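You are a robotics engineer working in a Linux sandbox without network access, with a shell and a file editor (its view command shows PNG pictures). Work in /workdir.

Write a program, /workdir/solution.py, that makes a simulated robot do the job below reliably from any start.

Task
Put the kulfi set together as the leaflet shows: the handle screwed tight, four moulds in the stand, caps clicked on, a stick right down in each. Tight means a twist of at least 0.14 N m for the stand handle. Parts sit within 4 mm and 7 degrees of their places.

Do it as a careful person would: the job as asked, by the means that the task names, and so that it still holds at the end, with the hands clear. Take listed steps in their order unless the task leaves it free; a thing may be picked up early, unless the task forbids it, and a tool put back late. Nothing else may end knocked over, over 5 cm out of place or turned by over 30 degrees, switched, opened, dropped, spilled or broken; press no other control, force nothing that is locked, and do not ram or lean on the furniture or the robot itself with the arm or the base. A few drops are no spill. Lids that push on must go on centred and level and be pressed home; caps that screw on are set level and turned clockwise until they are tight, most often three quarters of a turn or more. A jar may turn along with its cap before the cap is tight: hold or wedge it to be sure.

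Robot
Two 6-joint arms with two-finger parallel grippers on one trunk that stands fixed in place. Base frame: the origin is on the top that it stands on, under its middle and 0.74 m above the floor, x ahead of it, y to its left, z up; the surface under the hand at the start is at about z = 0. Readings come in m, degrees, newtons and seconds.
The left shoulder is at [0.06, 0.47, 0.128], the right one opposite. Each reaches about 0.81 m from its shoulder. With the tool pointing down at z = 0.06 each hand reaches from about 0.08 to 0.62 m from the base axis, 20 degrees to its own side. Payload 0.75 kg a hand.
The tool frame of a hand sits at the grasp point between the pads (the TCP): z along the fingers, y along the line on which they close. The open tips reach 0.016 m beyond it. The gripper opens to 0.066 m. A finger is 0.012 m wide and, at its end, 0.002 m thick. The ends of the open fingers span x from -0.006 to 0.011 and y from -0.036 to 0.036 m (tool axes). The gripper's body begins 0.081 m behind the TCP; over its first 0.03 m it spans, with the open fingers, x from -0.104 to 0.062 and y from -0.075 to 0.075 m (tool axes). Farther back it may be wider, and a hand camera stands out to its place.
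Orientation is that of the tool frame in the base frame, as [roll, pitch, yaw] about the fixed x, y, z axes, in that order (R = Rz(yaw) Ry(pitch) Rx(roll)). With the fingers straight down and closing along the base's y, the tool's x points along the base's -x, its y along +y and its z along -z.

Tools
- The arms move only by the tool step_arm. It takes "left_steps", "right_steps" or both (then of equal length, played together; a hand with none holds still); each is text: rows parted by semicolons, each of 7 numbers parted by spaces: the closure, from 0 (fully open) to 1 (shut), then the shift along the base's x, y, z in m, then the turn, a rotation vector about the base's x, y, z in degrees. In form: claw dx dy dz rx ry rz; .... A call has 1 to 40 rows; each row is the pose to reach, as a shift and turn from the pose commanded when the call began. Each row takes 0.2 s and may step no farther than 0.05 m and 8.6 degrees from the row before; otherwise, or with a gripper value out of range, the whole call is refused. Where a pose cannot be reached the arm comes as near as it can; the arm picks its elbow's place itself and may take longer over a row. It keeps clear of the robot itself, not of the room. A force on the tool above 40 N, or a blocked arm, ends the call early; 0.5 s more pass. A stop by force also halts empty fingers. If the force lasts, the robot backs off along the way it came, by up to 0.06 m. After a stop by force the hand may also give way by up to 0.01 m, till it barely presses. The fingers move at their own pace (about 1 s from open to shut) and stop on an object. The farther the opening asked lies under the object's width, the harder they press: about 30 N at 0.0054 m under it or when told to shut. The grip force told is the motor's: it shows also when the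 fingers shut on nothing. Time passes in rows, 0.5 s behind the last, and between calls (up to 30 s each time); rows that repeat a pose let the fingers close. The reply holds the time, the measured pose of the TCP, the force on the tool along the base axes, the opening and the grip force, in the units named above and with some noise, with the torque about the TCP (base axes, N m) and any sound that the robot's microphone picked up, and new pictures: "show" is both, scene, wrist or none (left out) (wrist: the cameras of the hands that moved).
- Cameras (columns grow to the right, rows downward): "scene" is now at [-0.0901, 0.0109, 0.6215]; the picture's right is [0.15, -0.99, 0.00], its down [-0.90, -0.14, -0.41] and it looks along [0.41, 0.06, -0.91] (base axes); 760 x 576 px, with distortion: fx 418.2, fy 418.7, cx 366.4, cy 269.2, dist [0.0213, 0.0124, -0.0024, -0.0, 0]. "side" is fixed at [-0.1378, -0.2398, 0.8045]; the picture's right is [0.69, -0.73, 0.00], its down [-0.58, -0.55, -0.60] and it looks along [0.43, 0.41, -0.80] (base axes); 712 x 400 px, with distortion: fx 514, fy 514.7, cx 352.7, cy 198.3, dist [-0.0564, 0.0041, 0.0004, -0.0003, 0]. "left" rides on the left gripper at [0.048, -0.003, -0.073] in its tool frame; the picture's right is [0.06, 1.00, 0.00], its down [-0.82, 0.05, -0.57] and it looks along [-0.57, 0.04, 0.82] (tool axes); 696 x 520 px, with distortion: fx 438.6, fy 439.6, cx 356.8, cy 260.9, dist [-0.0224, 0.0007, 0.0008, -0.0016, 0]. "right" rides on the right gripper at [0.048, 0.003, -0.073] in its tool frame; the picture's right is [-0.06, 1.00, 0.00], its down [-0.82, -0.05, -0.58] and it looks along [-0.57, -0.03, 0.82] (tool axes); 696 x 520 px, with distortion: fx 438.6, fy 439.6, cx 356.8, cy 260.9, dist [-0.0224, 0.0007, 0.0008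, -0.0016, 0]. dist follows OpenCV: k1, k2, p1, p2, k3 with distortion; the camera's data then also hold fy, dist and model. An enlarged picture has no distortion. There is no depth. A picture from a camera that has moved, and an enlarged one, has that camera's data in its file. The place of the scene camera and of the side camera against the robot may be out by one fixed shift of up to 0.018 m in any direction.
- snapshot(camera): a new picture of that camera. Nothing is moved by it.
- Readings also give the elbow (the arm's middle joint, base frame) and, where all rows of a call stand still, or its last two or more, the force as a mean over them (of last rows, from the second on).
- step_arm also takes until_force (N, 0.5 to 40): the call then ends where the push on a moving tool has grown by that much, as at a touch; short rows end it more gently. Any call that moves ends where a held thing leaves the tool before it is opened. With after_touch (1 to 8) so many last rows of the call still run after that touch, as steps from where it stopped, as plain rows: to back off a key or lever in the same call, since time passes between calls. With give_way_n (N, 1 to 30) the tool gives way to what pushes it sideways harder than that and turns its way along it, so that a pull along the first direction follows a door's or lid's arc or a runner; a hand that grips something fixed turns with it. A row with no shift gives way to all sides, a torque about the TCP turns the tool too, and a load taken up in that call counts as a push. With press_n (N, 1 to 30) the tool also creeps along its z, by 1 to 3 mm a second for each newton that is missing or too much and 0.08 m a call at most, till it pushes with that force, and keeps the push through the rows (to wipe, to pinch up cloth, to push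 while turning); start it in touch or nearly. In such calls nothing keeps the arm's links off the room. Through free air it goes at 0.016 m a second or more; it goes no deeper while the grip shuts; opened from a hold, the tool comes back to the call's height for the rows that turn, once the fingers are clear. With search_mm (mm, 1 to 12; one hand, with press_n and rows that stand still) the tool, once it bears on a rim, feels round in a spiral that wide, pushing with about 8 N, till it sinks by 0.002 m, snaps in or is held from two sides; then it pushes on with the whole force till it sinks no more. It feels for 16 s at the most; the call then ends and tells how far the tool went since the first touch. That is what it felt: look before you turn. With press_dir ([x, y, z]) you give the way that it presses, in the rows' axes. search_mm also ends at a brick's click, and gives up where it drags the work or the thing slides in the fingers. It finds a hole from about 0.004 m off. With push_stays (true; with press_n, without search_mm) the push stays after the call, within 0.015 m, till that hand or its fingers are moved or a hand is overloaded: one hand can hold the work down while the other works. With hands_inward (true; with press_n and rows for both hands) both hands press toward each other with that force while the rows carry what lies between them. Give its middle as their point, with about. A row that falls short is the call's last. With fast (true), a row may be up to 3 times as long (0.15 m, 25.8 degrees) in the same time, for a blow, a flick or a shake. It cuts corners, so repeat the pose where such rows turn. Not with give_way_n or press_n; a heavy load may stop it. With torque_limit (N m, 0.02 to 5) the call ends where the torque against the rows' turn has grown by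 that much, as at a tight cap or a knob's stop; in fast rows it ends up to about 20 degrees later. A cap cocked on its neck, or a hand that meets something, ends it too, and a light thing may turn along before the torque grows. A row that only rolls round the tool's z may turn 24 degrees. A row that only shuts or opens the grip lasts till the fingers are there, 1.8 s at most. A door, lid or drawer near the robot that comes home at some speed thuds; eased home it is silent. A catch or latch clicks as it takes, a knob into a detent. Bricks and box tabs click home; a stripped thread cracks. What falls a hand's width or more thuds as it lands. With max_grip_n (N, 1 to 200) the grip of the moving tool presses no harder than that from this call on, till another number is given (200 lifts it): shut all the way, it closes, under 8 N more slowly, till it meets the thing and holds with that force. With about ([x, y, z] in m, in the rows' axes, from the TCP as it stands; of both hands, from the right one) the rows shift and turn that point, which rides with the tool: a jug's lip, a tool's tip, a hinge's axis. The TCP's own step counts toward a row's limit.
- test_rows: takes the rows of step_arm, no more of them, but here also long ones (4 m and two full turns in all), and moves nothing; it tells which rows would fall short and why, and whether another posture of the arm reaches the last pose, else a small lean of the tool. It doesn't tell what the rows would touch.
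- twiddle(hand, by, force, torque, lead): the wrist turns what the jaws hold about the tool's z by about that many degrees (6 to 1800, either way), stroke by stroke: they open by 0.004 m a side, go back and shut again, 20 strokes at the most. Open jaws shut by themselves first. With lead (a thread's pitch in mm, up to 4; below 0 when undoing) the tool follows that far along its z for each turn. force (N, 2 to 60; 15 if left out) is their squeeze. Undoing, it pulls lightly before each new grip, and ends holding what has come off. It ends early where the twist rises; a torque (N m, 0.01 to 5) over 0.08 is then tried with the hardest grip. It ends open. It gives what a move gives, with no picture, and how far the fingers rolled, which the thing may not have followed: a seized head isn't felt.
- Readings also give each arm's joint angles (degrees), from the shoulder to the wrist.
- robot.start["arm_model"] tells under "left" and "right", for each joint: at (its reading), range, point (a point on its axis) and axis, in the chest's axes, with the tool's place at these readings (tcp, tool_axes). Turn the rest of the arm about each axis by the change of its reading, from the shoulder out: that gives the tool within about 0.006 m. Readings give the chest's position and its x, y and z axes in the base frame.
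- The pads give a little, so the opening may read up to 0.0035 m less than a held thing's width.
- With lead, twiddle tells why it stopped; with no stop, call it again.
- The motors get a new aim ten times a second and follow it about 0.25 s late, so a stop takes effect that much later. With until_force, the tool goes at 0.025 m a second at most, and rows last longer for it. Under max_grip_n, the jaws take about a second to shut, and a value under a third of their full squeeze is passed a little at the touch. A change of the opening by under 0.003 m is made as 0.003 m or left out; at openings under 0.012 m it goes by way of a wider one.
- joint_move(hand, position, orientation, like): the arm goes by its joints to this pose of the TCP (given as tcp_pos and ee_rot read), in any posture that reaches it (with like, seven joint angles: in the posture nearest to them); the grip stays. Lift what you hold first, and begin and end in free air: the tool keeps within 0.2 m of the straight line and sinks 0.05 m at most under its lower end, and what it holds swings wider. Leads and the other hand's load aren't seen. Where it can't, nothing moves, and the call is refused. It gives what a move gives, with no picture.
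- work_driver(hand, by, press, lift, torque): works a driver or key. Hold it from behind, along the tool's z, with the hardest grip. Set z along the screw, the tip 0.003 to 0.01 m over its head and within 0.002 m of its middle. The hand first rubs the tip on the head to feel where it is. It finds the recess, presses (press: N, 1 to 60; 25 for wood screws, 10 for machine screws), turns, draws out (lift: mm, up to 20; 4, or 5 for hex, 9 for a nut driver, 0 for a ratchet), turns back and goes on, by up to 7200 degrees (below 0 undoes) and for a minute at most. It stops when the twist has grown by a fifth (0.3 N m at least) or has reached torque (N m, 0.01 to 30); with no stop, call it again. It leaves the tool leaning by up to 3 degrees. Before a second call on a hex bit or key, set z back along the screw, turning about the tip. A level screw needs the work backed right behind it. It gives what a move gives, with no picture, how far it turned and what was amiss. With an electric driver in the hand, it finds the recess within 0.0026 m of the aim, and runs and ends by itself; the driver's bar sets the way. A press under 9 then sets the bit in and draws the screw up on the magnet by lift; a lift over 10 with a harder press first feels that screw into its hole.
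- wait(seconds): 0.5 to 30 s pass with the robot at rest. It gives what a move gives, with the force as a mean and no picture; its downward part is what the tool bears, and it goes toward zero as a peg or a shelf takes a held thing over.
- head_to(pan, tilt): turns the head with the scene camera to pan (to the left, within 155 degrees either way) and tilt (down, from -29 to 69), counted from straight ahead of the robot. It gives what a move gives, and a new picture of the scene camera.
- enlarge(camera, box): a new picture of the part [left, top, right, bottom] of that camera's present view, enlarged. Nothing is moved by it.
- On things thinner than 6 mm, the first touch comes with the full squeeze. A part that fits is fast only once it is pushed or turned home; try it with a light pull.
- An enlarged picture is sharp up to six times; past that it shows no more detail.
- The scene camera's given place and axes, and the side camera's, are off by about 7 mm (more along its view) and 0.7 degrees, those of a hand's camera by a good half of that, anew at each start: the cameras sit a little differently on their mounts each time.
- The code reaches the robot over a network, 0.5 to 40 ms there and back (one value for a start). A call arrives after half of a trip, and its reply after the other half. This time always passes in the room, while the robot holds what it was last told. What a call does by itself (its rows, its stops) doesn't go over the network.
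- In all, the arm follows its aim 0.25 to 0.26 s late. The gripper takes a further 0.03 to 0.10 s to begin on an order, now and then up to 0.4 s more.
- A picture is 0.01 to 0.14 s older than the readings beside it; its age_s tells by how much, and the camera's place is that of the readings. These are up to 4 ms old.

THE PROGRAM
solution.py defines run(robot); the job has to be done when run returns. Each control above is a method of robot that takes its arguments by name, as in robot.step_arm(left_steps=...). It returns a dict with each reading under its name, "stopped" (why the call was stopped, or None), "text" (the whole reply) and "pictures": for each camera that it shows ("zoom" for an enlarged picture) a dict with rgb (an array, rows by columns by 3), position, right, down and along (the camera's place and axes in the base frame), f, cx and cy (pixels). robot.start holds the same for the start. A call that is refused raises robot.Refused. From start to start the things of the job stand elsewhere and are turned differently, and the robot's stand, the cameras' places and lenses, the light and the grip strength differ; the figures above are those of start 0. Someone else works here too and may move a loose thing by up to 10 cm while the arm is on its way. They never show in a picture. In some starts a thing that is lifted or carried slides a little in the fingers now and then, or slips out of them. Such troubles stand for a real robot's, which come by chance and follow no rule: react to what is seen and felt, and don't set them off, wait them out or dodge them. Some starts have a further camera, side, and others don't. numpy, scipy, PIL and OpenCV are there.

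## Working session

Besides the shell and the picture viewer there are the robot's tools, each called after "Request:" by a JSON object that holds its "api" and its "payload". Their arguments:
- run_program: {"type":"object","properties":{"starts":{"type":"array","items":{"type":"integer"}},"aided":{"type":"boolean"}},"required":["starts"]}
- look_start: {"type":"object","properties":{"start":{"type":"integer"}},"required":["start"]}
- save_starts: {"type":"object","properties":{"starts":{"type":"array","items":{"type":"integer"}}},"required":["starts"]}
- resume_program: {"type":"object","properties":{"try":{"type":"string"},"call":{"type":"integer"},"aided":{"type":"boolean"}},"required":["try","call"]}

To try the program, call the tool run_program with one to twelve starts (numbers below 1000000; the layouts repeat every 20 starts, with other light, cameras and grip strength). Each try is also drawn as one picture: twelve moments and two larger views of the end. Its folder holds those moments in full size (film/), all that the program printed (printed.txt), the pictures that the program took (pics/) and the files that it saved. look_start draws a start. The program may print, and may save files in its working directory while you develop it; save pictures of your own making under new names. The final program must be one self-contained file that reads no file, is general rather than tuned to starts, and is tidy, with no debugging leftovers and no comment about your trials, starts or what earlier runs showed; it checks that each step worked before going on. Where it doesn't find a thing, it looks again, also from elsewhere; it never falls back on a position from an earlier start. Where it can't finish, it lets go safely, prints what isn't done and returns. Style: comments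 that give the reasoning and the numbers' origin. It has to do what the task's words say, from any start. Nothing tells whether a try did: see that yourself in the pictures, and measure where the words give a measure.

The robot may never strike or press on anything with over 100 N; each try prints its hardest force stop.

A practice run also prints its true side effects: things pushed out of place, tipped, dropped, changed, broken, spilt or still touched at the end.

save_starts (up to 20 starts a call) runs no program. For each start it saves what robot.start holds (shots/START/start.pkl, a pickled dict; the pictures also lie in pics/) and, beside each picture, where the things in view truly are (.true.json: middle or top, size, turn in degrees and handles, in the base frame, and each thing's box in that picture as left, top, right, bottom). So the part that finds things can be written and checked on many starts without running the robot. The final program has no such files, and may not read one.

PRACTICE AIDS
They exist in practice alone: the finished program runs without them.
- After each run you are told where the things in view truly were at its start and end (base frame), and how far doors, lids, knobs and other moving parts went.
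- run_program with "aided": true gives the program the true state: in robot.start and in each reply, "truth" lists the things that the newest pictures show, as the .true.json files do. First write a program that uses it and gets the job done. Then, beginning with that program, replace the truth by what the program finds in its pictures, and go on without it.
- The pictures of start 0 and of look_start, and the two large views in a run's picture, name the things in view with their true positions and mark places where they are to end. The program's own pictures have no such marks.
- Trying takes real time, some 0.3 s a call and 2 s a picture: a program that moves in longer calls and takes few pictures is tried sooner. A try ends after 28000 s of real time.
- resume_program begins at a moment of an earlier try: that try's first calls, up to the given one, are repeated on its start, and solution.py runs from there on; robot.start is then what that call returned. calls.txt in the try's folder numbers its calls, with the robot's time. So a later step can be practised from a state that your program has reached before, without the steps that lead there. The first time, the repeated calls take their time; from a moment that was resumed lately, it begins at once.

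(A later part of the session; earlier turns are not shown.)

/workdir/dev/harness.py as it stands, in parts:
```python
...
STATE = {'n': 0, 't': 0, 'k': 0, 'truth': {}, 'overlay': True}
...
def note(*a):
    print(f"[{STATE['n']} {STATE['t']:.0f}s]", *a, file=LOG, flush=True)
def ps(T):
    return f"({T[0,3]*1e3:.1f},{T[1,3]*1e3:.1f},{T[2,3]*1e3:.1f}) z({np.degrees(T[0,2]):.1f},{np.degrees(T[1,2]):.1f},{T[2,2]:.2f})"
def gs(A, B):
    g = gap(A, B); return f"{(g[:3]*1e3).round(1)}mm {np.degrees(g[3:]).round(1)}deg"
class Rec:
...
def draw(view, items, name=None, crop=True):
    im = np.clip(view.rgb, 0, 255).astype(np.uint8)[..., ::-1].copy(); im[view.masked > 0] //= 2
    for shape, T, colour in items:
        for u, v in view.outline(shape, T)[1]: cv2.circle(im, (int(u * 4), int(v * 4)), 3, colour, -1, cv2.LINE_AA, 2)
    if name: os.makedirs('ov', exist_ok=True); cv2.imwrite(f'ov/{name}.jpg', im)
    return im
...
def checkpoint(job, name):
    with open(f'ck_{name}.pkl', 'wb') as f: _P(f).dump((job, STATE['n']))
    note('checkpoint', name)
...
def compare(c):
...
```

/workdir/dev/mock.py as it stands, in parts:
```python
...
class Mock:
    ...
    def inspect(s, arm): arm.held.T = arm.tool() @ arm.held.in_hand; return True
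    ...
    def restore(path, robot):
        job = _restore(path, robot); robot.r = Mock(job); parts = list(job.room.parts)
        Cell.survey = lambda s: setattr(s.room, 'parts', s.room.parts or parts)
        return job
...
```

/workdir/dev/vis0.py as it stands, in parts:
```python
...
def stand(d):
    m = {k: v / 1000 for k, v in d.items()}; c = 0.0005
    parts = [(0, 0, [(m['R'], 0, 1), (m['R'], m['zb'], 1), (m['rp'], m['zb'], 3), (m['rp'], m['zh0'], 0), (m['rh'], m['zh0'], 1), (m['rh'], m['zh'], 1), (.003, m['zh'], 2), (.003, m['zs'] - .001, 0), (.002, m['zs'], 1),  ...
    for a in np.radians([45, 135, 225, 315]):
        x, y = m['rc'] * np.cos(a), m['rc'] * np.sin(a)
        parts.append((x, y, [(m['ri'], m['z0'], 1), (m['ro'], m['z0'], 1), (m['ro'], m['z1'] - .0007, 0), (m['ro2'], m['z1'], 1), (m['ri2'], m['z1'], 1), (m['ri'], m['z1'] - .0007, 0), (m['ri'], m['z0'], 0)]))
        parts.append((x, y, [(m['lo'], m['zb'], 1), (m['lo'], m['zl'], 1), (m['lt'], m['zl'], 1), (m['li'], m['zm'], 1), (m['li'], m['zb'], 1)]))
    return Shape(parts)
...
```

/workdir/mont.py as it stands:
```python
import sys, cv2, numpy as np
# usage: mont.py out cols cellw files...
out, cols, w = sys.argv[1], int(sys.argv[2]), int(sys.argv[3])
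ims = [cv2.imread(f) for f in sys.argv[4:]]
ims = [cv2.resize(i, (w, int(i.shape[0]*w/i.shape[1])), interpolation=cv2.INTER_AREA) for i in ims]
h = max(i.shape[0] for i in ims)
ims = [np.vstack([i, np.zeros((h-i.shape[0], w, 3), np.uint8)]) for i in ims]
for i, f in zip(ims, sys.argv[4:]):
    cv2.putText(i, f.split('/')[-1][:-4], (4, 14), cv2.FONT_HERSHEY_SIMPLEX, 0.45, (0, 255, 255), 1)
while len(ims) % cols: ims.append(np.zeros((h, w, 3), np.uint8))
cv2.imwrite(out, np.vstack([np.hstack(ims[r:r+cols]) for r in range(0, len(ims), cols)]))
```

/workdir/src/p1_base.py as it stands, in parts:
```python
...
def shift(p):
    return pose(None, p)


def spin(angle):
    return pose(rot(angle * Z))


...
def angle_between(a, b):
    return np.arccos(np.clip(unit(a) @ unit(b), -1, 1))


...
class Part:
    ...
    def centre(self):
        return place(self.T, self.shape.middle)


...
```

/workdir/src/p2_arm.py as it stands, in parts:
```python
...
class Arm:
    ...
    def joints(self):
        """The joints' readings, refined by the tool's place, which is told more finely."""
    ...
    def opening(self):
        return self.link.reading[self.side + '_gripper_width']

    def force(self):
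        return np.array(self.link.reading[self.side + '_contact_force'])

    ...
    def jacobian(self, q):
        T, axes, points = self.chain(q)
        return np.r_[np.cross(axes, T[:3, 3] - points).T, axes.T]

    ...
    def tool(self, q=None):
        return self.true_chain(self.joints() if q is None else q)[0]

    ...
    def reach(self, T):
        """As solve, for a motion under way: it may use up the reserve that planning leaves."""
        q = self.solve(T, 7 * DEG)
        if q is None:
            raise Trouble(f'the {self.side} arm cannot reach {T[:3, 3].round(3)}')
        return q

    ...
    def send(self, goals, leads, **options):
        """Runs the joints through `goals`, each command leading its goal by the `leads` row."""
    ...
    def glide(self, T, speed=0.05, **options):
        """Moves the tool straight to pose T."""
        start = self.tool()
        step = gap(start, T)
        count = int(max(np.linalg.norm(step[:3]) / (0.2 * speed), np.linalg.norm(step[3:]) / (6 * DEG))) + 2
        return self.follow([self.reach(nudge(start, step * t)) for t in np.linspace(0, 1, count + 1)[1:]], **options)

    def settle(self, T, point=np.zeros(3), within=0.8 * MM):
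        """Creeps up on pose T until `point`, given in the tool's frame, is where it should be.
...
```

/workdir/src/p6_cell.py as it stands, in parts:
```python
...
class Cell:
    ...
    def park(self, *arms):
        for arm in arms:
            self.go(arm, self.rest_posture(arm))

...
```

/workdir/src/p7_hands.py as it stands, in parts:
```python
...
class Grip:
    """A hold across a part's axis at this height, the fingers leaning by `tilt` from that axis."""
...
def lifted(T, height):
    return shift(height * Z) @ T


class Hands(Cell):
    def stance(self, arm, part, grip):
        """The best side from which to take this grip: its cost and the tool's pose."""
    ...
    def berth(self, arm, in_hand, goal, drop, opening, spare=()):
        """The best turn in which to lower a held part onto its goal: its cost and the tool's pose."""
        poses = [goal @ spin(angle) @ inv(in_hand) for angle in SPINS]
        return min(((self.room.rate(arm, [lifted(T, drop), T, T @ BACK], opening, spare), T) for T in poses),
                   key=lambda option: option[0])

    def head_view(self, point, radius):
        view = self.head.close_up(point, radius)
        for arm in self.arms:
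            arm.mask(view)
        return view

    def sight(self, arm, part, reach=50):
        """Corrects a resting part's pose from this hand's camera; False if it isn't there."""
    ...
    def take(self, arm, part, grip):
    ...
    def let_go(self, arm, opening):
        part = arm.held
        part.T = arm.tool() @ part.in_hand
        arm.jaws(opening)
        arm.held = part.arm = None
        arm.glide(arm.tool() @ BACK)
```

View /workdir/start0/pics/000_scene.png

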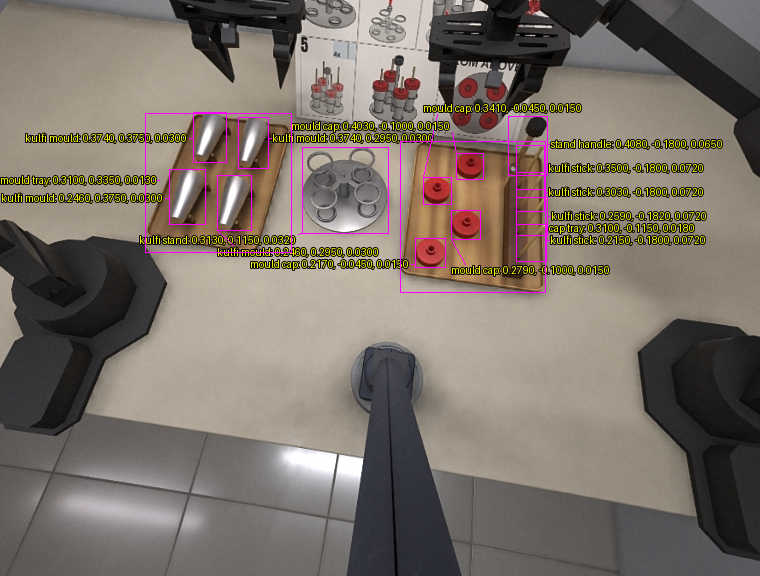

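```bash
cd /workdir && ls runs/012_start0/ov | grep -E 'hover|low|done' && python3 mont.py m.png 3 500 runs/012_start0/ov/*hover* runs/012_start0/ov/*low* runs/012_start0/ov/*done* && cat runs/012_start0/log.txt | cut -c1-220 | tail -40
```

```text
0095_hover.jpg
0104_low.jpg
0121_hover.jpg
0130_low.jpg
0135_done.jpg
[68 0s] found cap 0.38 (192.1,-65.6,4.3) z(-0.5,-0.5,1.00)
[68 0s] found cap 0.38 (351.0,-18.3,3.6) z(-0.2,0.8,1.00)
[68 0s] found cap 0.35 (261.5,-72.8,3.9) z(0.1,1.4,1.00)
[68 0s] found cap 0.31 (242.1,-26.6,4.7) z(-0.7,-0.9,1.00)
[68 0s] found cap 0.31 (303.9,-87.6,4.3) z(-0.1,-0.5,1.00)
[68 0s] found cap 0.28 (233.1,-107.6,3.9) z(-0.0,0.6,1.00)
[68 0s] found cap 0.28 (356.4,-100.7,3.7) z(0.9,0.6,1.00)
[68 0s] confirm stick 0.75 [ 2.6 -1.5  0.1]mm [-0.7  0.8 -0.1]deg
[68 0s] confirm stick 0.77 [ 3.1 -2.1  0.1]mm [ 0.3 -0.1  0.1]deg
[68 0s] confirm stick 0.76 [-0.2 -0.3 -0. ]mm [-0.2 -0.1 -0. ]deg
[68 0s] confirm stick 0.75 [ 1.2 -1.3  0.1]mm [-0.6  0.5 -0.1]deg
[69 0s] vs truth stand[-2, 1, -1] mould[-4, 1, -1] stick[5, -3, -7] mould[-3, 1, -1] stick[5, -2, -6] mould[-4, 2, -1] stick[3, -1, -4] mould[-3, 2, -1] stick[3, 0, -3] cap[-1, 0, 0] cap[-1, 0, 0] cap[-2, 1, 0] cap[-1, 2
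[73 166s] 0 None [-1.26, 1.87, 10.14] [0.1, 0.9, 9.3] [0.06, 0.06, -0.07] e [ 0.17  0.54  0.33  0.71 -0.2  -0.58] tau [-0.08 -3.79 -2.27 -0.47  0.4  -0.06] [-0.9 -2.   3.5]mm [-0.5  0.  -0.1]deg
[74 168s] 5 None [-3.08, 4.22, 15.24] [-2.3, 3.7, 15.7] [0.19, -0.12, 0.13] e [ 0.13  0.96  0.49  1.84 -0.36 -1.29] tau [ 0.38 -6.07 -2.84 -0.54  0.84 -0.04] [-1.  -1.9  3.4]mm [-0.6 -0.2 -0.3]deg
[75 169s] 10 None [-0.6, 3.05, 16.62] [-1.2, 5.3, 17.6] [0.05, -0.06, -0.06] e [ 0.14  1.39  0.79  2.18 -0.46 -1.28] tau [-0.08 -6.84 -2.94 -0.68  1.06 -0.1 ] [-1.1 -2.   3.4]mm [-0.7 -0.1 -0.3]deg
[76 170s] 15 None [-2.27, 1.67, 23.03] [-1.7, 1.0, 22.4] [0.18, -0.2, 0.16] e [ 0.14  1.81  1.07  2.72 -0.65 -1.69] tau [ 0.43 -9.24 -5.83 -1.12  0.97 -0.05] [-1.  -1.9  3.4]mm [-0.8 -0.1 -0.1]deg
[77 172s] 20 None [-1.45, 5.5, 24.82] [-1.0, 6.5, 23.4] [-0.08, -0.19, 0.02] e [ 0.13  2.23  1.32  3.39 -0.8  -1.79] tau [-0.39 -9.32 -4.3  -0.94  1.54 -0.03] [-1.  -1.9  3.3]mm [-0.8 -0.2 -0.3]deg
[78 173s] 25 None [0.1, 3.72, 28.99] [-0.7, 4.2, 30.2] [-0.01, -0.09, -0.26] e [ 0.15  2.66  1.65  3.64 -0.9  -1.78] tau [  0.04 -12.39  -7.06  -1.62   1.37  -0.23] [-1.2 -2.   3.3]mm [-0.8 -0.1 -0.3]deg
[79 174s] 30 None [-1.71, 3.6, 34.68] [-2.4, 3.6, 35.6] [0.15, -0.26, 0.09] e [ 0.15  3.09  1.95  3.98 -1.08 -1.98] tau [  0.47 -14.59  -8.64  -1.75   1.62  -0.12] [-1.2 -1.9  3.3]mm [-0.9  0.  -0.1]deg
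[80 176s] 20 None [-0.26, 3.02, 25.76] [-0.1, 2.6, 24.6] [-0.06, 0.0, -0.01] e [ 0.16  2.25  1.32  3.29 -0.72 -1.98] tau [ -0.26 -10.23  -6.13  -1.18   1.16   0.02] [-1.1 -1.9  3.3]mm [-0.9  0.  -0.1]deg
[81 177s] 10 None [-2.25, 2.77, 19.19] [-2.2, 2.6, 19.7] [0.22, -0.15, 0.1] e [ 0.15  1.42  0.67  2.7  -0.38 -1.87] tau [ 0.5  -7.86 -4.39 -0.88  0.9  -0.09] [-1.  -1.9  3.4]mm [-0.8 -0.1 -0.3]deg
[82 179s] 0 None [-1.71, 6.75, 11.85] [-2.0, 6.6, 13.1] [0.15, 0.07, -0.01] e [ 0.05  0.43  0.21  2.02 -0.32 -1.75] tau [ 0.04 -4.67 -1.02 -0.21  0.87 -0.05] [-0.9 -2.5  3.4]mm [-0.7 -0.4 -0.3]deg
[86 189s] sight mould 0.75 [-0.1 -1.1  0.7]mm [0.  0.2 0.2]deg
[89 193s] before grip [-0.1 -0.6 -0.3]mm [-0.2 -0.1  0.1]deg
[90 195s] gripped 0.0371 [-0.2 -0.6 -0.1]mm [-0.1 -0.1  0.2]deg
[92 197s] in hand mould 0.71 [ 1.4  0.5 -4.1]mm [-0.2  5.2  0.4]deg 0.0371
[92 197s] berth 1.4518204003736952 (279.2,72.6,72.2) z(50.5,-12.5,-0.42)
[94 203s] in hand mould 0.82 [-0.7  0.1  3.6]mm [ 0.  -4.8  0. ]deg 0.0371
[103 212s] before release [ 0.3 -1.4  4. ]mm [-0.2 -0.1 -0.1]deg
[107 216s] sight mould 0.82 [-2.4 -0.7 -0.3]mm [ 0.3  0.7 -0. ]deg
[110 223s] sight mould 0.79 [-0.3 -0.4  0.6]mm [ 0.  -0.2 -0. ]deg
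[115 230s] before grip [0.9 0.8 0.6]mm [-0.  -0.1 -0.1]deg
[116 232s] gripped 0.0371 [-0.8  0.3 -0.6]mm [-0.1  0.  -0.2]deg
[118 234s] in hand mould 0.79 [ 1.1 -0.5 -0.2]mm [ 0.2  0.7 -0.3]deg 0.0371
[118 234s] berth 1.1682167075230625 (357.6,96.3,73.8) z(-17.7,-46.7,-0.49)
[120 240s] in hand mould 0.82 [-0.1 -0.1  0.2]mm [ 0.1 -0.6 -0.1]deg 0.0371
[129 249s] before release [0.1 0.6 2.6]mm [-0.  -0.1 -0.2]deg
[133 253s] sight mould 0.82 [-0.5  0.8  0.9]mm [ 0.3 -0.  -0. ]deg
[136 260s] vs truth stand[-2, 1, -1] mould[-4, 1, -1] stick[5, -3, -7] mould[-3, 1, 0] stick[5, -2, -6] mould[-4, 2, -1] stick[3, -1, -4] mould[-3, 1, -1] stick[3, 0, -3] cap[-1, 0, 0] cap[-1, 0, 0] cap[-2, 1, 0] cap[-1,
[136 260s] checkpoint moulds
```

View /workdir/m.png

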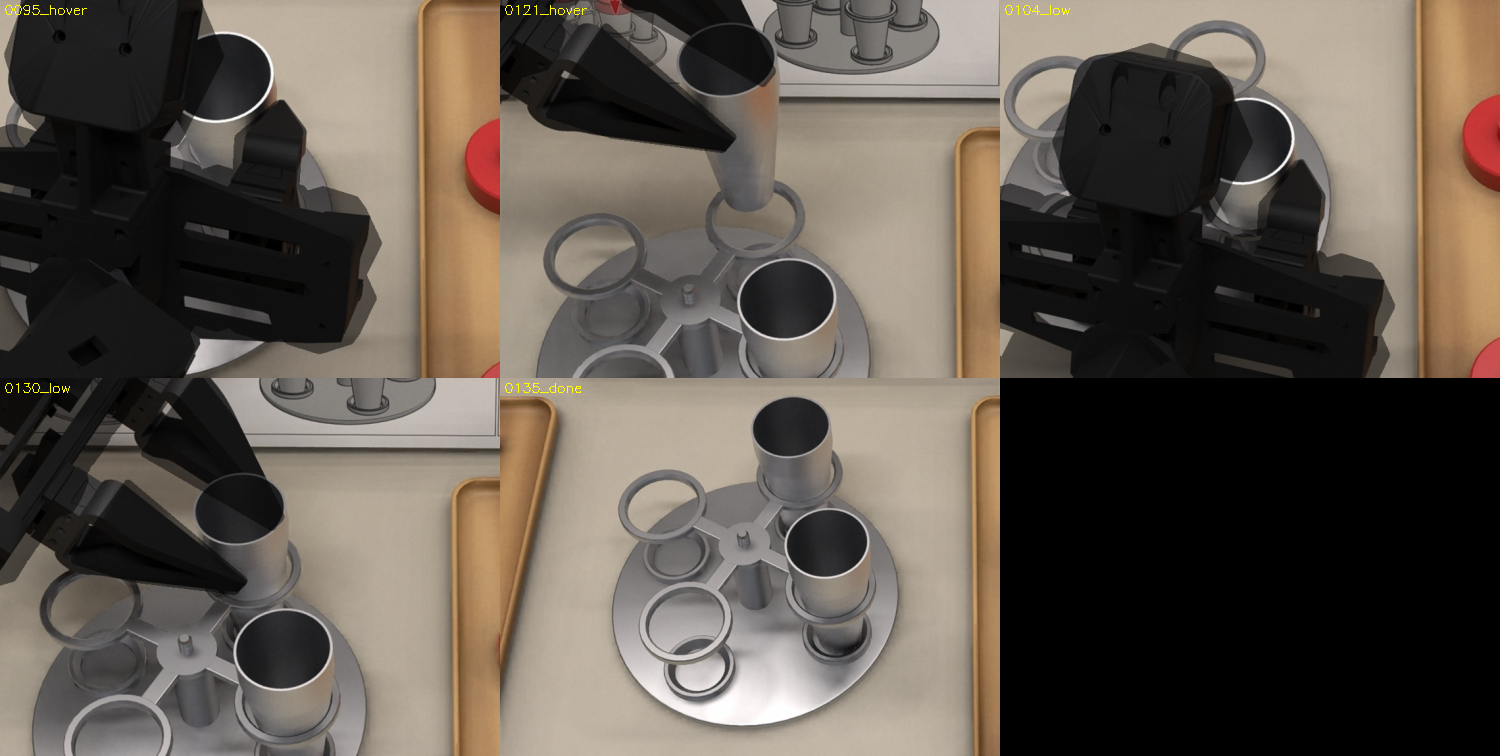

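```bash
cd /workdir && cat > solution.py <<'EOF'
import sys; sys.path.insert(0, '/workdir/dev')
import harness as H
from harness import *
def zoom(c, point, r, name):
    v = c.head_view(point, r); draw(v, [], f"{STATE['n']:04d}_{name}"); return v
def extra(r): return [l for l in r.get('text', '').split('\n') if l and not l.startswith(('left_', 'right_', 'time_s', 'chest', 'head pan'))]
def best(c, arm, part, grips, goal, drop, spare):
    out = []
    for g in grips:
        a = c.stance(arm, part, g)[0]; b = c.berth(arm, inv(g.T), goal, drop, g.opening, spare + [part])[0]
        out.append((a + b, g)); note('grip', np.degrees(angle_between(g.T[:3, 2], -Z)).round(), a, b)
    return min(out, key=lambda o: o[0])[1]
def run(robot):
    robot = Rec(robot); c = restore('/workdir/runs/012_start0/ck_moulds.pkl', robot)
    arm = c.right
    moulds = [m for m in c.room.all('mould') if m.seat is not None]
    caps = c.room.all('cap')[:2]
    for mould, cap in zip(moulds, caps):
        goal = mould.T @ shift(77 * MM * Z)
        g = best(c, arm, cap, [Grip(9.5, t, 47.6) for t in (20, 30, 40, 50)], goal, 0.03, [])
        c.take(arm, cap, g); c.inspect(arm)
        cost, T = c.berth(arm, cap.in_hand, goal, 0.03, g.opening); note('berth', cost, ps(T))
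        c.go(arm, arm.reach(lifted(T, 0.04))); c.inspect(arm); c.sight(arm, mould); zoom(c, goal[:3, 3], .07, 'hover')
        goal = mould.T @ shift(77 * MM * Z); T = shift(goal[:3, 3] - (T @ cap.in_hand)[:3, 3]) @ T
        foot = cap.in_hand[:3, 3]
        arm.glide(lifted(T, 0.018)); arm.settle(lifted(T, 0.016), foot); c.inspect(arm); c.sight(arm, mould); zoom(c, goal[:3, 3], .05, 'near')
        for h in (12, 9, 6, 3):
            r = arm.glide(lifted(T, h * MM), .01); note('down', h, gs(T, arm.tool()), arm.force(), extra(r))
        zoom(c, goal[:3, 3], .05, 'low')
        q = arm.reach(T); lead0 = arm.slack.copy(); J = arm.jacobian(q)
        for F in (0, 4, 8, 12, 16, 20, 24, 28):
            r = arm.send([q] * 3, [lead0 + J.T @ [0, 0, -F, 0, 0, 0] / STIFFNESS] * 3)
            note(F, r['stopped'], r.get('right_mean force'), gs(T, arm.tool()), extra(r), arm.opening())
            if 'click' in r['text'] or r['stopped']: break
        zoom(c, goal[:3, 3], .05, 'pressed'); c.inspect(arm)
        arm.send([arm.joints()] * 2, [np.zeros(6)] * 2)
        c.let_go(arm, g.opening); cap.T = goal.copy(); c.sight(arm, cap); c.sight(arm, mould); cap.seat = inv(c.stand.T) @ cap.T
    compare(c); checkpoint(c, 'caps')
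    for cap, stick in zip(caps, c.room.all('stick')):
        goal = shift(cap.T[:3, 3] * (1, 1, 0) + 5 * MM * Z)
        g = best(c, arm, stick, [Grip(120, t, 5) for t in (30, 45, 60, 75)], goal, 0.11, [])
        c.take(arm, stick, g); c.inspect(arm)
        cost, T = c.berth(arm, stick.in_hand, goal, 0.11, g.opening); note('berth', cost, ps(T))
        c.go(arm, arm.reach(lifted(T, 0.11))); c.inspect(arm); zoom(c, cap.centre() + 0.05 * Z, .09, 'shover'); zoom(c, cap.centre() + 0.02 * Z, .04, 'shover2')
        foot = stick.in_hand[:3, 3]
        T = min((goal @ spin(a) @ inv(stick.in_hand) for a in np.arange(0, 360, 1) * DEG), key=lambda A: np.linalg.norm(gap(A, T)[3:]))
        arm.glide(lifted(T, 0.103)); arm.settle(lifted(T, 0.102), foot); zoom(c, cap.centre() + 0.02 * Z, .04, 'snear')
        for h in (92, 84, 60, 30, 10, 2):
            r = arm.glide(lifted(T, h * MM), .02); note('down', h, gs(T, arm.tool()), arm.force(), extra(r))
        zoom(c, cap.centre() + 0.02 * Z, .06, 'slow'); c.inspect(arm)
        c.let_go(arm, g.opening); stick.T = goal.copy(); stick.seat = inv(c.stand.T) @ goal; c.sight(arm, stick)
    c.park(arm); zoom(c, c.stand.centre() + 0.04 * Z, .1, 'done'); compare(c)
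    checkpoint(c, 'sticks')
EOF
python3 dev/mock.py 2>&1 | cut -c1-200 | tail -70
```

```text
[136 0s] grip 20.0 1.9477934999423174 0.8582543738475437
[136 0s] grip 30.0 2.032898242549498 0.7768648649643477
[136 0s] grip 40.0 2.2970005070031494 0.7717340067523222
[136 0s] grip 50.0 2.6562412829723225 0.8285008381985424
[140 11s] before grip [-0. -0. -0.]mm [-0.  0.  0.]deg
[141 12s] gripped 0.0466 [-0. -0. -0.]mm [-0.  0.  0.]deg
[142 14s] berth 0.8584072963003435 (285.7,70.6,99.6) z(6.3,18.6,-0.94)
[146 21s] down 12 [-0.  0. 12.]mm [-0.  0.  0.]deg [ 0.8  0.2 -0.6] []
[147 22s] down 9 [-0.  0.  9.]mm [-0.  0.  0.]deg [ 0.8  0.2 -0.6] []
[148 24s] down 6 [-0.  0.  6.]mm [-0.  0.  0.]deg [ 0.8  0.2 -0.6] []
[149 25s] down 3 [-0.  0.  3.]mm [-0.  0.  0.]deg [ 0.8  0.2 -0.6] []
[150 26s] 0 None None [-0.  0. -0.]mm [-0.  0.  0.]deg [] 0.03899999999999999
[151 27s] 4 None None [-0.7 -1.6 -6.8]mm [-0.8  0.3  0. ]deg [] 0.03899999999999999
[152 28s] 8 None None [ -1.7  -3.8 -13.7]mm [-1.7  0.7  0. ]deg [] 0.03870871520152614
[153 29s] 12 None None [ -2.6  -6.1 -20.6]mm [-2.6  1.1  0. ]deg [] 0.03703565564335684
[154 30s] 16 None None [ -3.4  -8.5 -27.5]mm [-3.6  1.4  0. ]deg [] 0.0466
[155 31s] 20 None None [ -4.2 -11.  -34.3]mm [-4.5  1.8  0.1]deg [] 0.0466
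[156 32s] 24 None None [ -5.1 -13.5 -41. ]mm [-5.4  2.1  0.1]deg [] 0.0466
[157 34s] 28 None None [ -6.  -16.1 -47.7]mm [-6.4  2.4  0.1]deg [] 0.0466
[160 38s] grip 20.0 1.8473727103884425 2.953923638733504
[160 38s] grip 30.0 1.9320583451210118 1.1207534541368136
[160 38s] grip 40.0 2.1088201169379643 1.0198204049408603
[160 38s] grip 50.0 2.9029622632680225 1.2053784558970506
[164 46s] before grip [-0. -0. -0.]mm [-0.  0. -0.]deg
[165 47s] gripped 0.0466 [-0. -0. -0.]mm [-0.  0. -0.]deg
[166 49s] berth 1.1209778008055953 (354.7,91.1,100.8) z(16.8,23.5,-0.86)
[170 56s] down 12 [ 0. -0. 12.]mm [-0.  0. -0.]deg [ 0.8  0.2 -0.6] []
[171 58s] down 9 [ 0. -0.  9.]mm [-0.  0. -0.]deg [ 0.8  0.2 -0.6] []
[172 59s] down 6 [ 0. -0.  6.]mm [-0.  0. -0.]deg [ 0.8  0.2 -0.6] []
[173 60s] down 3 [ 0. -0.  3.]mm [-0.  0. -0.]deg [ 0.8  0.2 -0.6] []
[174 61s] 0 None None [ 0. -0. -0.]mm [-0.  0. -0.]deg [] 0.03899999999999999
[175 62s] 4 None None [-0.9 -1.9 -8.2]mm [-0.9  0.4 -0. ]deg [] 0.03899999999999999
[176 63s] 8 None None [ -2.   -4.4 -16.6]mm [-2.   1.  -0.1]deg [] 0.038004721531040425
[177 64s] 12 None None [ -3.2  -7.1 -24.9]mm [-3.   1.5 -0.1]deg [] 0.0466
[178 65s] 16 None None [ -4.5  -9.7 -33.2]mm [-4.1  2.  -0.1]deg [] 0.0466
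[179 66s] 20 None None [ -6.  -12.5 -41.4]mm [-5.1  2.6 -0.2]deg [] 0.0466
[180 67s] 24 None None [ -7.4 -15.3 -49.5]mm [-6.2  3.1 -0.2]deg [] 0.0466
[181 68s] 28 None None [ -8.9 -18.1 -57.5]mm [-7.2  3.7 -0.3]deg [] 0.0466
[184 73s] grip 30.0 0.17759521057577263 0.536449220571734
[184 73s] grip 45.0 0.26824586866387606 0.42687062053237596
[184 73s] grip 60.0 0.45973413211459707 0.3863866545402368
[184 73s] grip 75.0 0.8506666594468797 0.4358996027642338
[188 81s] before grip [ 0. -0. -0.]mm [-0. -0. -0.]deg
[189 82s] gripped 0.004 [ 0. -0. -0.]mm [-0. -0. -0.]deg
[190 84s] berth 0.426984161500297 (286.0,66.6,134.4) z(-10.5,39.1,-0.71)
[193 92s] down 92 [-0. -0. 92.]mm [-0.  0.  0.]deg [ 0.8  0.2 -0.6] []
[194 93s] down 84 [-0. -0. 84.]mm [-0.  0.  0.]deg [ 0.8  0.2 -0.6] []
[195 94s] down 60 [-0. -0. 60.]mm [-0.  0.  0.]deg [ 0.8  0.2 -0.6] []
[196 97s] down 30 [-0. -0. 30.]mm [-0.  0.  0.]deg [ 0.8  0.2 -0.6] []
[197 98s] down 10 [-0. -0. 10.]mm [-0.  0.  0.]deg [ 0.8  0.2 -0.6] []
[198 100s] down 2 [-0. -0.  2.]mm [-0.  0.  0.]deg [ 0.8  0.2 -0.6] []
[200 103s] grip 30.0 0.1500872274092577 inf
[200 103s] grip 45.0 0.22508442025210784 0.7736066303443088
[200 103s] grip 60.0 0.39702327526386894 0.618485088280469
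[200 103s] grip 75.0 0.7640007262467006 0.6132619360575942
[204 113s] before grip [-0. -0. -0.]mm [-0. -0. -0.]deg
[205 114s] gripped 0.004 [-0. -0. -0.]mm [-0. -0. -0.]deg
[206 116s] berth 0.7737768716543659 (354.7,88.6,134.4) z(5.3,40.2,-0.71)
[209 123s] down 92 [-0. -0. 92.]mm [-0.  0.  0.]deg [ 0.8  0.2 -0.6] []
[210 124s] down 84 [-0.  0. 84.]mm [-0.  0.  0.]deg [ 0.8  0.2 -0.6] []
[211 126s] down 60 [-0.  -0.  60.4]mm [ 0. -0. -0.]deg [ 0.8  0.2 -0.6] []
[212 128s] down 30 [-0. -0. 30.]mm [-0.  0.  0.]deg [ 0.8  0.2 -0.6] []
[213 130s] down 10 [-0. -0. 10.]mm [-0.  0.  0.]deg [ 0.8  0.2 -0.6] []
[214 131s] down 2 [-0. -0.  2.]mm [-0.  0.  0.]deg [ 0.8  0.2 -0.6] []
```

Request:
{"api": "resume_program", "payload": {"try": "012_start0", "call": 136, "aided": true}}

```text
start 0: the program crashed; ended at 366 s after 95 calls; force stops 0; side effects: none; picture: runs/013_start0/film.png
truly, at the start (base frame, m): kulfi stand middle [0.313, 0.115, 0.032], turned -74.0 degrees; kulfi mould middle [0.246, 0.375, 0.03], turned -90.0 degrees; kulfi stick middle [0.215, -0.18, 0.072], turned -90.0 degrees; kulfi mould middle [0.246, 0.295, 0.03], turned -90.0 degrees; kulfi stick middle [0.259, -0.182, 0.072], turned -90.0 degrees; kulfi mould middle [0.374, 0.375, 0.03], turned -90.0 degrees; kulfi stick middle [0.303, -0.18, 0.072], turned -90.0 degrees; kulfi mould middle [0.374, 0.295, 0.03], turned -90.0 degrees; kulfi stick middle [0.35, -0.18, 0.072], turned -90.0 degrees; mould cap middle [0.217, -0.045, 0.015], turned -90.0 degrees; mould cap middle [0.279, -0.1, 0.015], turned -90.0 degrees; mould cap middle [0.341, -0.045, 0.015], turned -90.0 degrees; mould cap middle [0.403, -0.1, 0.015], turned -90.0 degrees; stand handle middle [0.408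, -0.18, 0.065], turned -90.0 degrees; cap tray middle [0.31, -0.115, 0.018], turned -90.0 degrees; mould tray middle [0.31, 0.335, 0.013], turned -90.0 degrees
truly, at the end (base frame, m): kulfi stand middle [0.313, 0.115, 0.032], turned -74.0 degrees; kulfi mould middle [0.246, 0.375, 0.03], turned -90.0 degrees; kulfi stick middle [0.22, -0.172, 0.072], turned -91.0 degrees; kulfi mould middle [0.358, 0.09, 0.048], turned 158.0 degrees; kulfi stick middle [0.265, -0.172, 0.072], turned -91.0 degrees; kulfi mould middle [0.374, 0.375, 0.03], turned -90.0 degrees; kulfi stick middle [0.308, -0.173, 0.072], turned -91.0 degrees; kulfi mould middle [0.288, 0.07, 0.048], turned -99.0 degrees; kulfi stick middle [0.353, -0.174, 0.072], turned -91.0 degrees; mould cap middle [0.288, 0.07, 0.093], turned -157.0 degrees; mould cap middle [0.358, 0.09, 0.093], turned -26.0 degrees; mould cap middle [0.346, -0.04, 0.015], turned -91.0 degrees; mould cap middle [0.407, -0.097, 0.015], turned -91.0 degrees; stand handle middle [0.411, -0.177, 0.065], turned -91.0 degrees; cap tray middle [0.314, -0.11, 0.018], turned -91.0 degrees; mould tray middle [0.31, 0.335, 0.013], turned -90.0 degrees
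Traceback (most recent call last):
  File "solution.py", line 42, in run
    c.take(arm, stick, g); c.inspect(arm)
    ~~~~~~^^^^^^^^^^^^^^^
  File "/workdir/src/p7_hands.py", line 66, in take
    raise Trouble(f'the {part.kind} is not where it was')
harness.Trouble: the stick is not where it was
```

```bash
cd /workdir && cut -c1-260 runs/013_start0/log.txt; ls runs/013_start0/ov | tr '\n' ' '; sed -n 1,14p runs/013_start0/detail.txt | cut -c1-250
```

```text
[136 0s] grip 20.0 1.9477934999423174 0.8582543738475437
[136 0s] grip 30.0 2.032898242549498 0.7768648649643477
[136 0s] grip 40.0 2.2970005070031494 0.7717340067523222
[136 0s] grip 50.0 2.6562412829723225 0.8285008381985424
[139 269s] sight cap 0.77 [ 0.4 -1.7 -0.6]mm [-0.1  0.2 -0. ]deg
[142 274s] before grip [ 0.2  0.6 -0.4]mm [-0.2  0.3  0.1]deg
[143 275s] gripped 0.0461 [-0.   1.4 -0.8]mm [0.  0.1 0.2]deg
[145 277s] in hand cap 0.77 [-0.1 -0.   0.3]mm [-0.1  0.3  0. ]deg 0.0461
[145 277s] berth 0.8629791543739289 (285.9,71.2,99.0) z(6.4,18.9,-0.94)
[147 281s] in hand cap 0.79 [ 0.2  0.  -0.2]mm [ 0.  -0.1 -0. ]deg 0.0461
[148 281s] sight mould 0.8 [ 0.8 -1.1  0.5]mm [-0.6 -0.5  0. ]deg
[157 289s] in hand cap 0.78 [-0.  0.  0.]mm [-0.  -0.1 -0. ]deg 0.0461
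[158 289s] sight mould 0.8 [0.2 0.1 0.1]mm [-0.1 -0.2  0. ]deg
[160 290s] down 12 [ 0.6  0.2 14.1]mm [ 0.2 -0.1 -0. ]deg [1.8 4.6 2.4] ["right joints allow a turn about the tool's z of: [170.0, -170.0]"]
[161 292s] down 9 [ 0.5  0.1 10.6]mm [ 0.3 -0.1 -0. ]deg [1.4 1.5 2.7] ["right joints allow a turn about the tool's z of: [170.0, -170.0]"]
[162 293s] down 6 [ 0.9 -1.3  6.9]mm [-0.2 -0.2 -0.1]deg [ 0.3 -2.4  1.3] ["right joints allow a turn about the tool's z of: [170.0, -170.0]"]
[163 294s] down 3 [ 0.1 -0.2  3.2]mm [ 0.   0.1 -0.1]deg [3.4 6.5 5.9] ["right joints allow a turn about the tool's z of: [170.0, -170.0]"]
[165 296s] 0 None [3.16, 4.96, 6.7] [0.3 0.3 3.1]mm [ 0.2  0.  -0.1]deg ["right joints allow a turn about the tool's z of: [170.0, -170.0]"] 0.0461
[166 297s] 4 None [0.85, 1.04, 8.75] [0.6 0.7 2.6]mm [ 0.4 -0.2  0. ]deg ["right joints allow a turn about the tool's z of: [170.0, -170.0]"] 0.0461
[167 298s] 8 None [0.69, 0.47, 11.07] [0.6 0.4 2.5]mm [ 0.2 -0.2  0.1]deg ["right joints allow a turn about the tool's z of: [170.0, -170.0]"] 0.0461
[168 299s] 12 None [0.3, -0.94, 14.29] [ 0.3 -0.8  2.1]mm [-0.1 -0.1  0.1]deg ["right joints allow a turn about the tool's z of: [170.0, -170.0]"] 0.0461
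[169 300s] 16 None [-1.49, -2.68, 17.12] [-0.3 -1.   1. ]mm [-0.3  0.1  0. ]deg ["right joints allow a turn about the tool's z of: [170.0, -170.0]"] 0.046
[170 301s] 20 None [2.65, 6.46, 19.73] [-0.2 -1.  -2.6]mm [-0.4  0.2  0. ]deg ["right joints allow a turn about the tool's z of: [170.0, -170.0]", 'heard: snap'] 0.0452
[171 302s] 24 None [-1.67, -4.07, 20.29] [-0.2 -1.2 -2.6]mm [-0.5  0.2  0.1]deg ["right joints allow a turn about the tool's z of: [170.0, -170.0]"] 0.0452
[172 304s] 28 None [-1.57, -3.74, 23.07] [-0.3 -1.1 -2.7]mm [-0.6 -0.1  0.2]deg ["right joints allow a turn about the tool's z of: [170.0, -170.0]"] 0.0452
[174 304s] in hand cap 0.78 [-2.  -0.  -3.7]mm [ 0.8 -1.  -0.3]deg 0.0452
[178 308s] sight cap 0.77 [0.1 1.3 1.4]mm [ 0.4 -0.4 -0. ]deg
[179 308s] sight mould 0.78 [-0.4 -1.2 -0. ]mm [-0.1 -0.1  0. ]deg
[179 308s] grip 20.0 1.8473719477675161 2.9738441651975447
[179 308s] grip 30.0 1.9320569486598531 1.1432790665890407
[179 308s] grip 40.0 2.108819868452725 1.0320754262279517
[179 308s] grip 50.0 2.902899445068121 1.2274129938716731
[182 315s] sight cap 0.74 [ 1.5 -0.6 -0.8]mm [0.3 0.6 0. ]deg
[185 320s] before grip [ 0.7  0.1 -0.3]mm [ 0.2 -0.   0. ]deg
[186 322s] gripped 0.0459 [ 1.5 -0.6 -0.1]mm [ 0.1 -0.3  0.1]deg
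[188 323s] in hand cap 0.78 [-1.1 -0.2  0.4]mm [-0.  -0.2  0. ]deg 0.0459
[188 323s] berth 1.1493960634991498 (354.9,91.7,100.5) z(19.6,21.2,-0.86)
[190 327s] in hand cap 0.79 [0.2 0.  0. ]mm [ 0.   0.1 -0. ]deg 0.046
[191 327s] sight mould 0.76 [-0.5 -0.2 -0. ]mm [-0.6  0.4  0. ]deg
[205 339s] in hand cap 0.79 [ 0.1  0.  -0.1]mm [-0.1  0.1  0. ]deg 0.0459
[206 339s] sight mould 0.76 [0.4 0.8 0.2]mm [ 0.2  0.  -0. ]deg
[208 341s] down 12 [ 0.1  0.7 15.6]mm [0.2 0.1 0. ]deg [ 4.8 10.3  1.6] ["right joints allow a turn about the tool's z of: [150.0, -200.0]"]
[209 343s] down 9 [ 0.5 -1.7  5.6]mm [-0.3  0.  -0.3]deg [ 0.8 -0.2  3.2] ["right joints allow a turn about the tool's z of: [150.0, -200.0]"]
[210 344s] down 6 [0.6 0.1 4.9]mm [ 0.  -0.1 -0.1]deg [ -5.  -10.2  -1.3] ["right joints allow a turn about the tool's z of: [150.0, -200.0]"]
[211 345s] down 3 [ 0.4 -0.   3. ]mm [ 0.  -0.   0.1]deg [-0.9 -1.8  1.6] ["right joints allow a turn about the tool's z of: [150.0, -200.0]"]
[213 346s] 0 None [0.49, 0.64, 3.7] [0.5 0.4 2.9]mm [ 0.1 -0.1  0.1]deg ["right joints allow a turn about the tool's z of: [150.0, -200.0]"] 0.0459
[214 347s] 4 None [2.05, 2.69, 8.7] [0.8 0.9 2.7]mm [ 0.3 -0.3  0.2]deg ["right joints allow a turn about the tool's z of: [150.0, -200.0]"] 0.0459
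[215 348s] 8 None [-1.69, -5.8, 9.36] [0.2 0.2 2.4]mm [-0.2 -0.2  0.2]deg ["right joints allow a turn about the tool's z of: [150.0, -200.0]"] 0.0459
[216 349s] 12 None [3.63, 6.77, 15.56] [0.2 0.3 2.3]mm [-0.2 -0.2  0.2]deg ["right joints allow a turn about the tool's z of: [150.0, -200.0]"] 0.0459
[217 350s] 16 None [4.77, 8.42, 18.59] [-0.  -0.1  2.2]mm [-0.2 -0.2  0.2]deg ["right joints allow a turn about the tool's z of: [150.0, -200.0]"] 0.0459
[218 352s] 20 None [2.3, 4.55, 20.32] [-0.6 -1.3 -0.1]mm [-0.6  0.   0.1]deg ["right joints allow a turn about the tool's z of: [150.0, -200.0]", 'heard: snap'] 0.0454
[219 353s] 24 None [2.56, 5.17, 24.37] [-0.6 -1.3 -0.2]mm [-0.5  0.   0.2]deg ["right joints allow a turn about the tool's z of: [150.0, -200.0]"] 0.0454
[220 354s] 28 None [4.11, 7.8, 28.13] [-0.6 -1.4 -0.3]mm [-0.6  0.   0.2]deg ["right joints allow a turn about the tool's z of: [150.0, -200.0]"] 0.0454
[222 354s] in hand cap 0.8 [-1.  -0.1 -1. ]mm [-0.1 -1.3  0.1]deg 0.0454
[226 359s] sight cap 0.73 [ 0.6 -0.8  1.4]mm [ 0.4 -0.4 -0. ]deg
[227 359s] sight mould 0.65 [-2.7 -2.2 -0. ]mm [ 0.4  0.8 -0.1]deg
[228 359s] vs truth stand[-2, 1, -1] mould[-4, 1, -1] stick[0, -11, -7] mould[-5, 1, 0] stick[-1, -12, -6] mould[-4, 2, -1] stick[-2, -8, -4] mould[-3, -2, 0] stick[0, -6, -3] cap[-3, 1, 0] cap[-2, 2, 1] cap[-7, -4, 0] cap[-5, -1, 1] handle[-3, -2, 0] {'stand'
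[228 359s] checkpoint caps
[228 359s] grip 30.0 0.17759521057577263 0.5907574856015463
[228 359s] grip 45.0 0.26824586866387606 0.47848383547441203
[228 359s] grip 60.0 0.45973413211459707 0.4394713954328722
[228 359s] grip 75.0 0.8506666594468797 0.4950156247335551
[231 365s] sight stick 0.46 [-1.  15.6 -0.2]mm [0.8 0.  0.2]deg
0139_001a_cap_76.jpg 0139_002a_cap_76.jpg 0145_003a_cap_76.jpg 0147_004a_cap_78.jpg 0148_005a_mould_79.jpg 0148_006a_mould_79.jpg 0149_hover.jpg 0157_007a_cap_77.jpg 0158_008a_mould_79.jpg 0158_009a_mould_79.jpg 0159_near.jpg 0164_low.jpg 0173_pressed.jpg 0174_010a_cap_77.jpg 0178_011a_cap_77.jpg 0178_012a_cap_77.jpg 0179_013a_mould_77.jpg 0179_014a_mould_77.jpg 0182_015a_cap_73.jpg 0182_016a_cap_73.jpg 0188_017a_cap_78.jpg 0190_018a_cap_79.jpg 0191_019a_mould_75.jpg 0191_020a_mould_75.jpg 0192_hover.jpg 0205_021a_cap_78.jpg 0206_022a_mould_76.jpg 0206_023a_mould_75.jpg 0207_near.jpg 0212_low.jpg 0221_pressed.jpg 0222_024a_cap_79.jpg 0226_025a_cap_73.jpg 0226_026a_cap_73.jpg 0227_027a_mould_63.jpg 0227_028a_mould_64.jpg 0231_029a_stick_36.jpg 0231_030a_stick_45.jpg 137 262.4 step_arm {'right_steps': 3}  [0.29, -0.5302, 0.2754] [0.0, -0.2, -0.7] [0.0, 0.04, 0.04] 0.066 ["right joints allow a turn about the tool's z of: [170.0, -170.0]"]
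138 269.3 step_arm {'right_steps': 30}  [0.235, -0.0614, 0.0917] [-3.8, -9.4, -0.8] [0.0, -0.05, -0.09] 0.066 ["right joints allow a turn about the tool's z of: [260.0, -80.0]"]
139 269.3 snapshot {'camera': 'right'}  
140 271.4 step_arm {'right_steps': 7}  [0.2228, -0.0509, 0.0371] [1.3, -0.1, 3.2] [-0.08, 0.0, -0.06] 0.066 ["right joints allow a turn about the tool's z of: [260.0, -80.0]"]
141 272.4 step_arm {'right_steps': 2}  [0.2218, -0.0516, 0.0356] [0.6, 0.1, -1.5] [-0.02, -0.09, -0.09] 0.066 ["right joints allow a turn about the tool's z of: [260.0, -80.0]"]
142 273.7 step_arm {'right_steps': 4}  [0.2189, -0.048, 0.0242] [1.6, 0.2, 3.7] [-0.07, 0.01, -0.03] 0.066 ["right joints allow a turn about the tool's z of: [260.0, -80.0]"]
143 275.2 step_arm {'right_steps': 3}  [0.2187, -0.0472, 0.0238] [2.2, 1.3, 4.9] [-0.15, -0.1, 0.0] 0.0461 ["right joints allow a turn about the tool's z of: [260.0, -80.0]"]
144 277.0 step_arm {'right_steps': 6}  [0.219, -0.0454, 0.067] [0.1, -0.3, -5.2] [0.09, 0.0, 0.01] 0.0461 ["right joints allow a turn about the tool's z of: [260.0, -80.0]"]
145 277.0 snapshot {'camera': 'right'}  
146 281.4 step_arm {'right_steps': 18}  [0.2918, 0.0626, 0.1407] [-5.4, -11.8, -2.4] [-0.09, 0.07, 0.15] 0.0461 ["right joints allow a turn about the tool's z of: [170.0, -170.0]"]
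147 281.4 snapshot {'camera': 'right'}  
148 281.4 snapshot {'camera': 'right'}  
149 281.4 enlarge {'camera': 'scene', 'box': [261, 255, 387, 351]}  
150 283.1 step_arm {'right_steps': 4}  [0.29, 0.0663, 0.1162] [0.6, 1.9, 4.2] [-0.11, 0.0, 0.09] 0.0461 ["right joints allow a turn about the tool's z of: [170.0, -170.0]"]
```

```bash
cd /workdir/runs/013_start0 && python3 ../../mont.py ../../m.png 4 450 ov/0139_001* ov/0145* ov/0148_005* ov/0158_008* ov/0149* ov/0159* ov/0173* ov/0178_011* ov/0182_015* ov/0188* ov/0192* ov/0231_030*; sed -n 44,56p detail.txt | cut -c1-150
```

```text
180 311.1 step_arm {'right_steps': 3}  [0.2826, 0.0415, 0.1552] [0.8, 1.9, -3.9] [0.1, 0.04, -0.02] 0.0632 ["right joints allow a turn about the tool'
181 315.4 step_arm {'right_steps': 18}  [0.2473, -0.0974, 0.0813] [3.2, 9.5, -1.5] [0.1, 0.09, 0.07] 0.0632 ["right joints allow a turn about the tool
182 315.4 snapshot {'camera': 'right'}  
183 317.4 step_arm {'right_steps': 7}  [0.2741, -0.108, 0.0319] [-0.2, 1.4, 3.0] [-0.12, 0.09, -0.01] 0.0632 ["right joints allow a turn about the too
184 318.4 step_arm {'right_steps': 2}  [0.2748, -0.1075, 0.0295] [-2.9, -7.8, 1.4] [-0.13, -0.06, 0.02] 0.0632 ["right joints allow a turn about the t
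185 319.9 step_arm {'right_steps': 5}  [0.2817, -0.1108, 0.0192] [-0.1, 1.3, 5.5] [-0.18, 0.12, -0.03] 0.0633 ["right joints allow a turn about the to
186 321.5 step_arm {'right_steps': 3}  [0.2825, -0.1116, 0.0194] [-1.6, -2.0, 6.2] [0.01, -0.08, 0.05] 0.0459 ["right joints allow a turn about the to
187 323.2 step_arm {'right_steps': 6}  [0.2818, -0.1112, 0.0618] [-0.7, 0.1, -5.1] [0.12, -0.08, -0.03] 0.0459 ["right joints allow a turn about the t
188 323.2 snapshot {'camera': 'right'}  
189 327.2 step_arm {'right_steps': 16}  [0.3569, 0.0836, 0.1399] [-8.3, -14.1, -2.2] [-0.08, 0.01, -0.11] 0.046 ["right joints allow a turn about the 
190 327.2 snapshot {'camera': 'right'}  
191 327.2 snapshot {'camera': 'right'}  
192 327.2 enlarge {'camera': 'scene', 'box': [251, 220, 377, 316]}  
```

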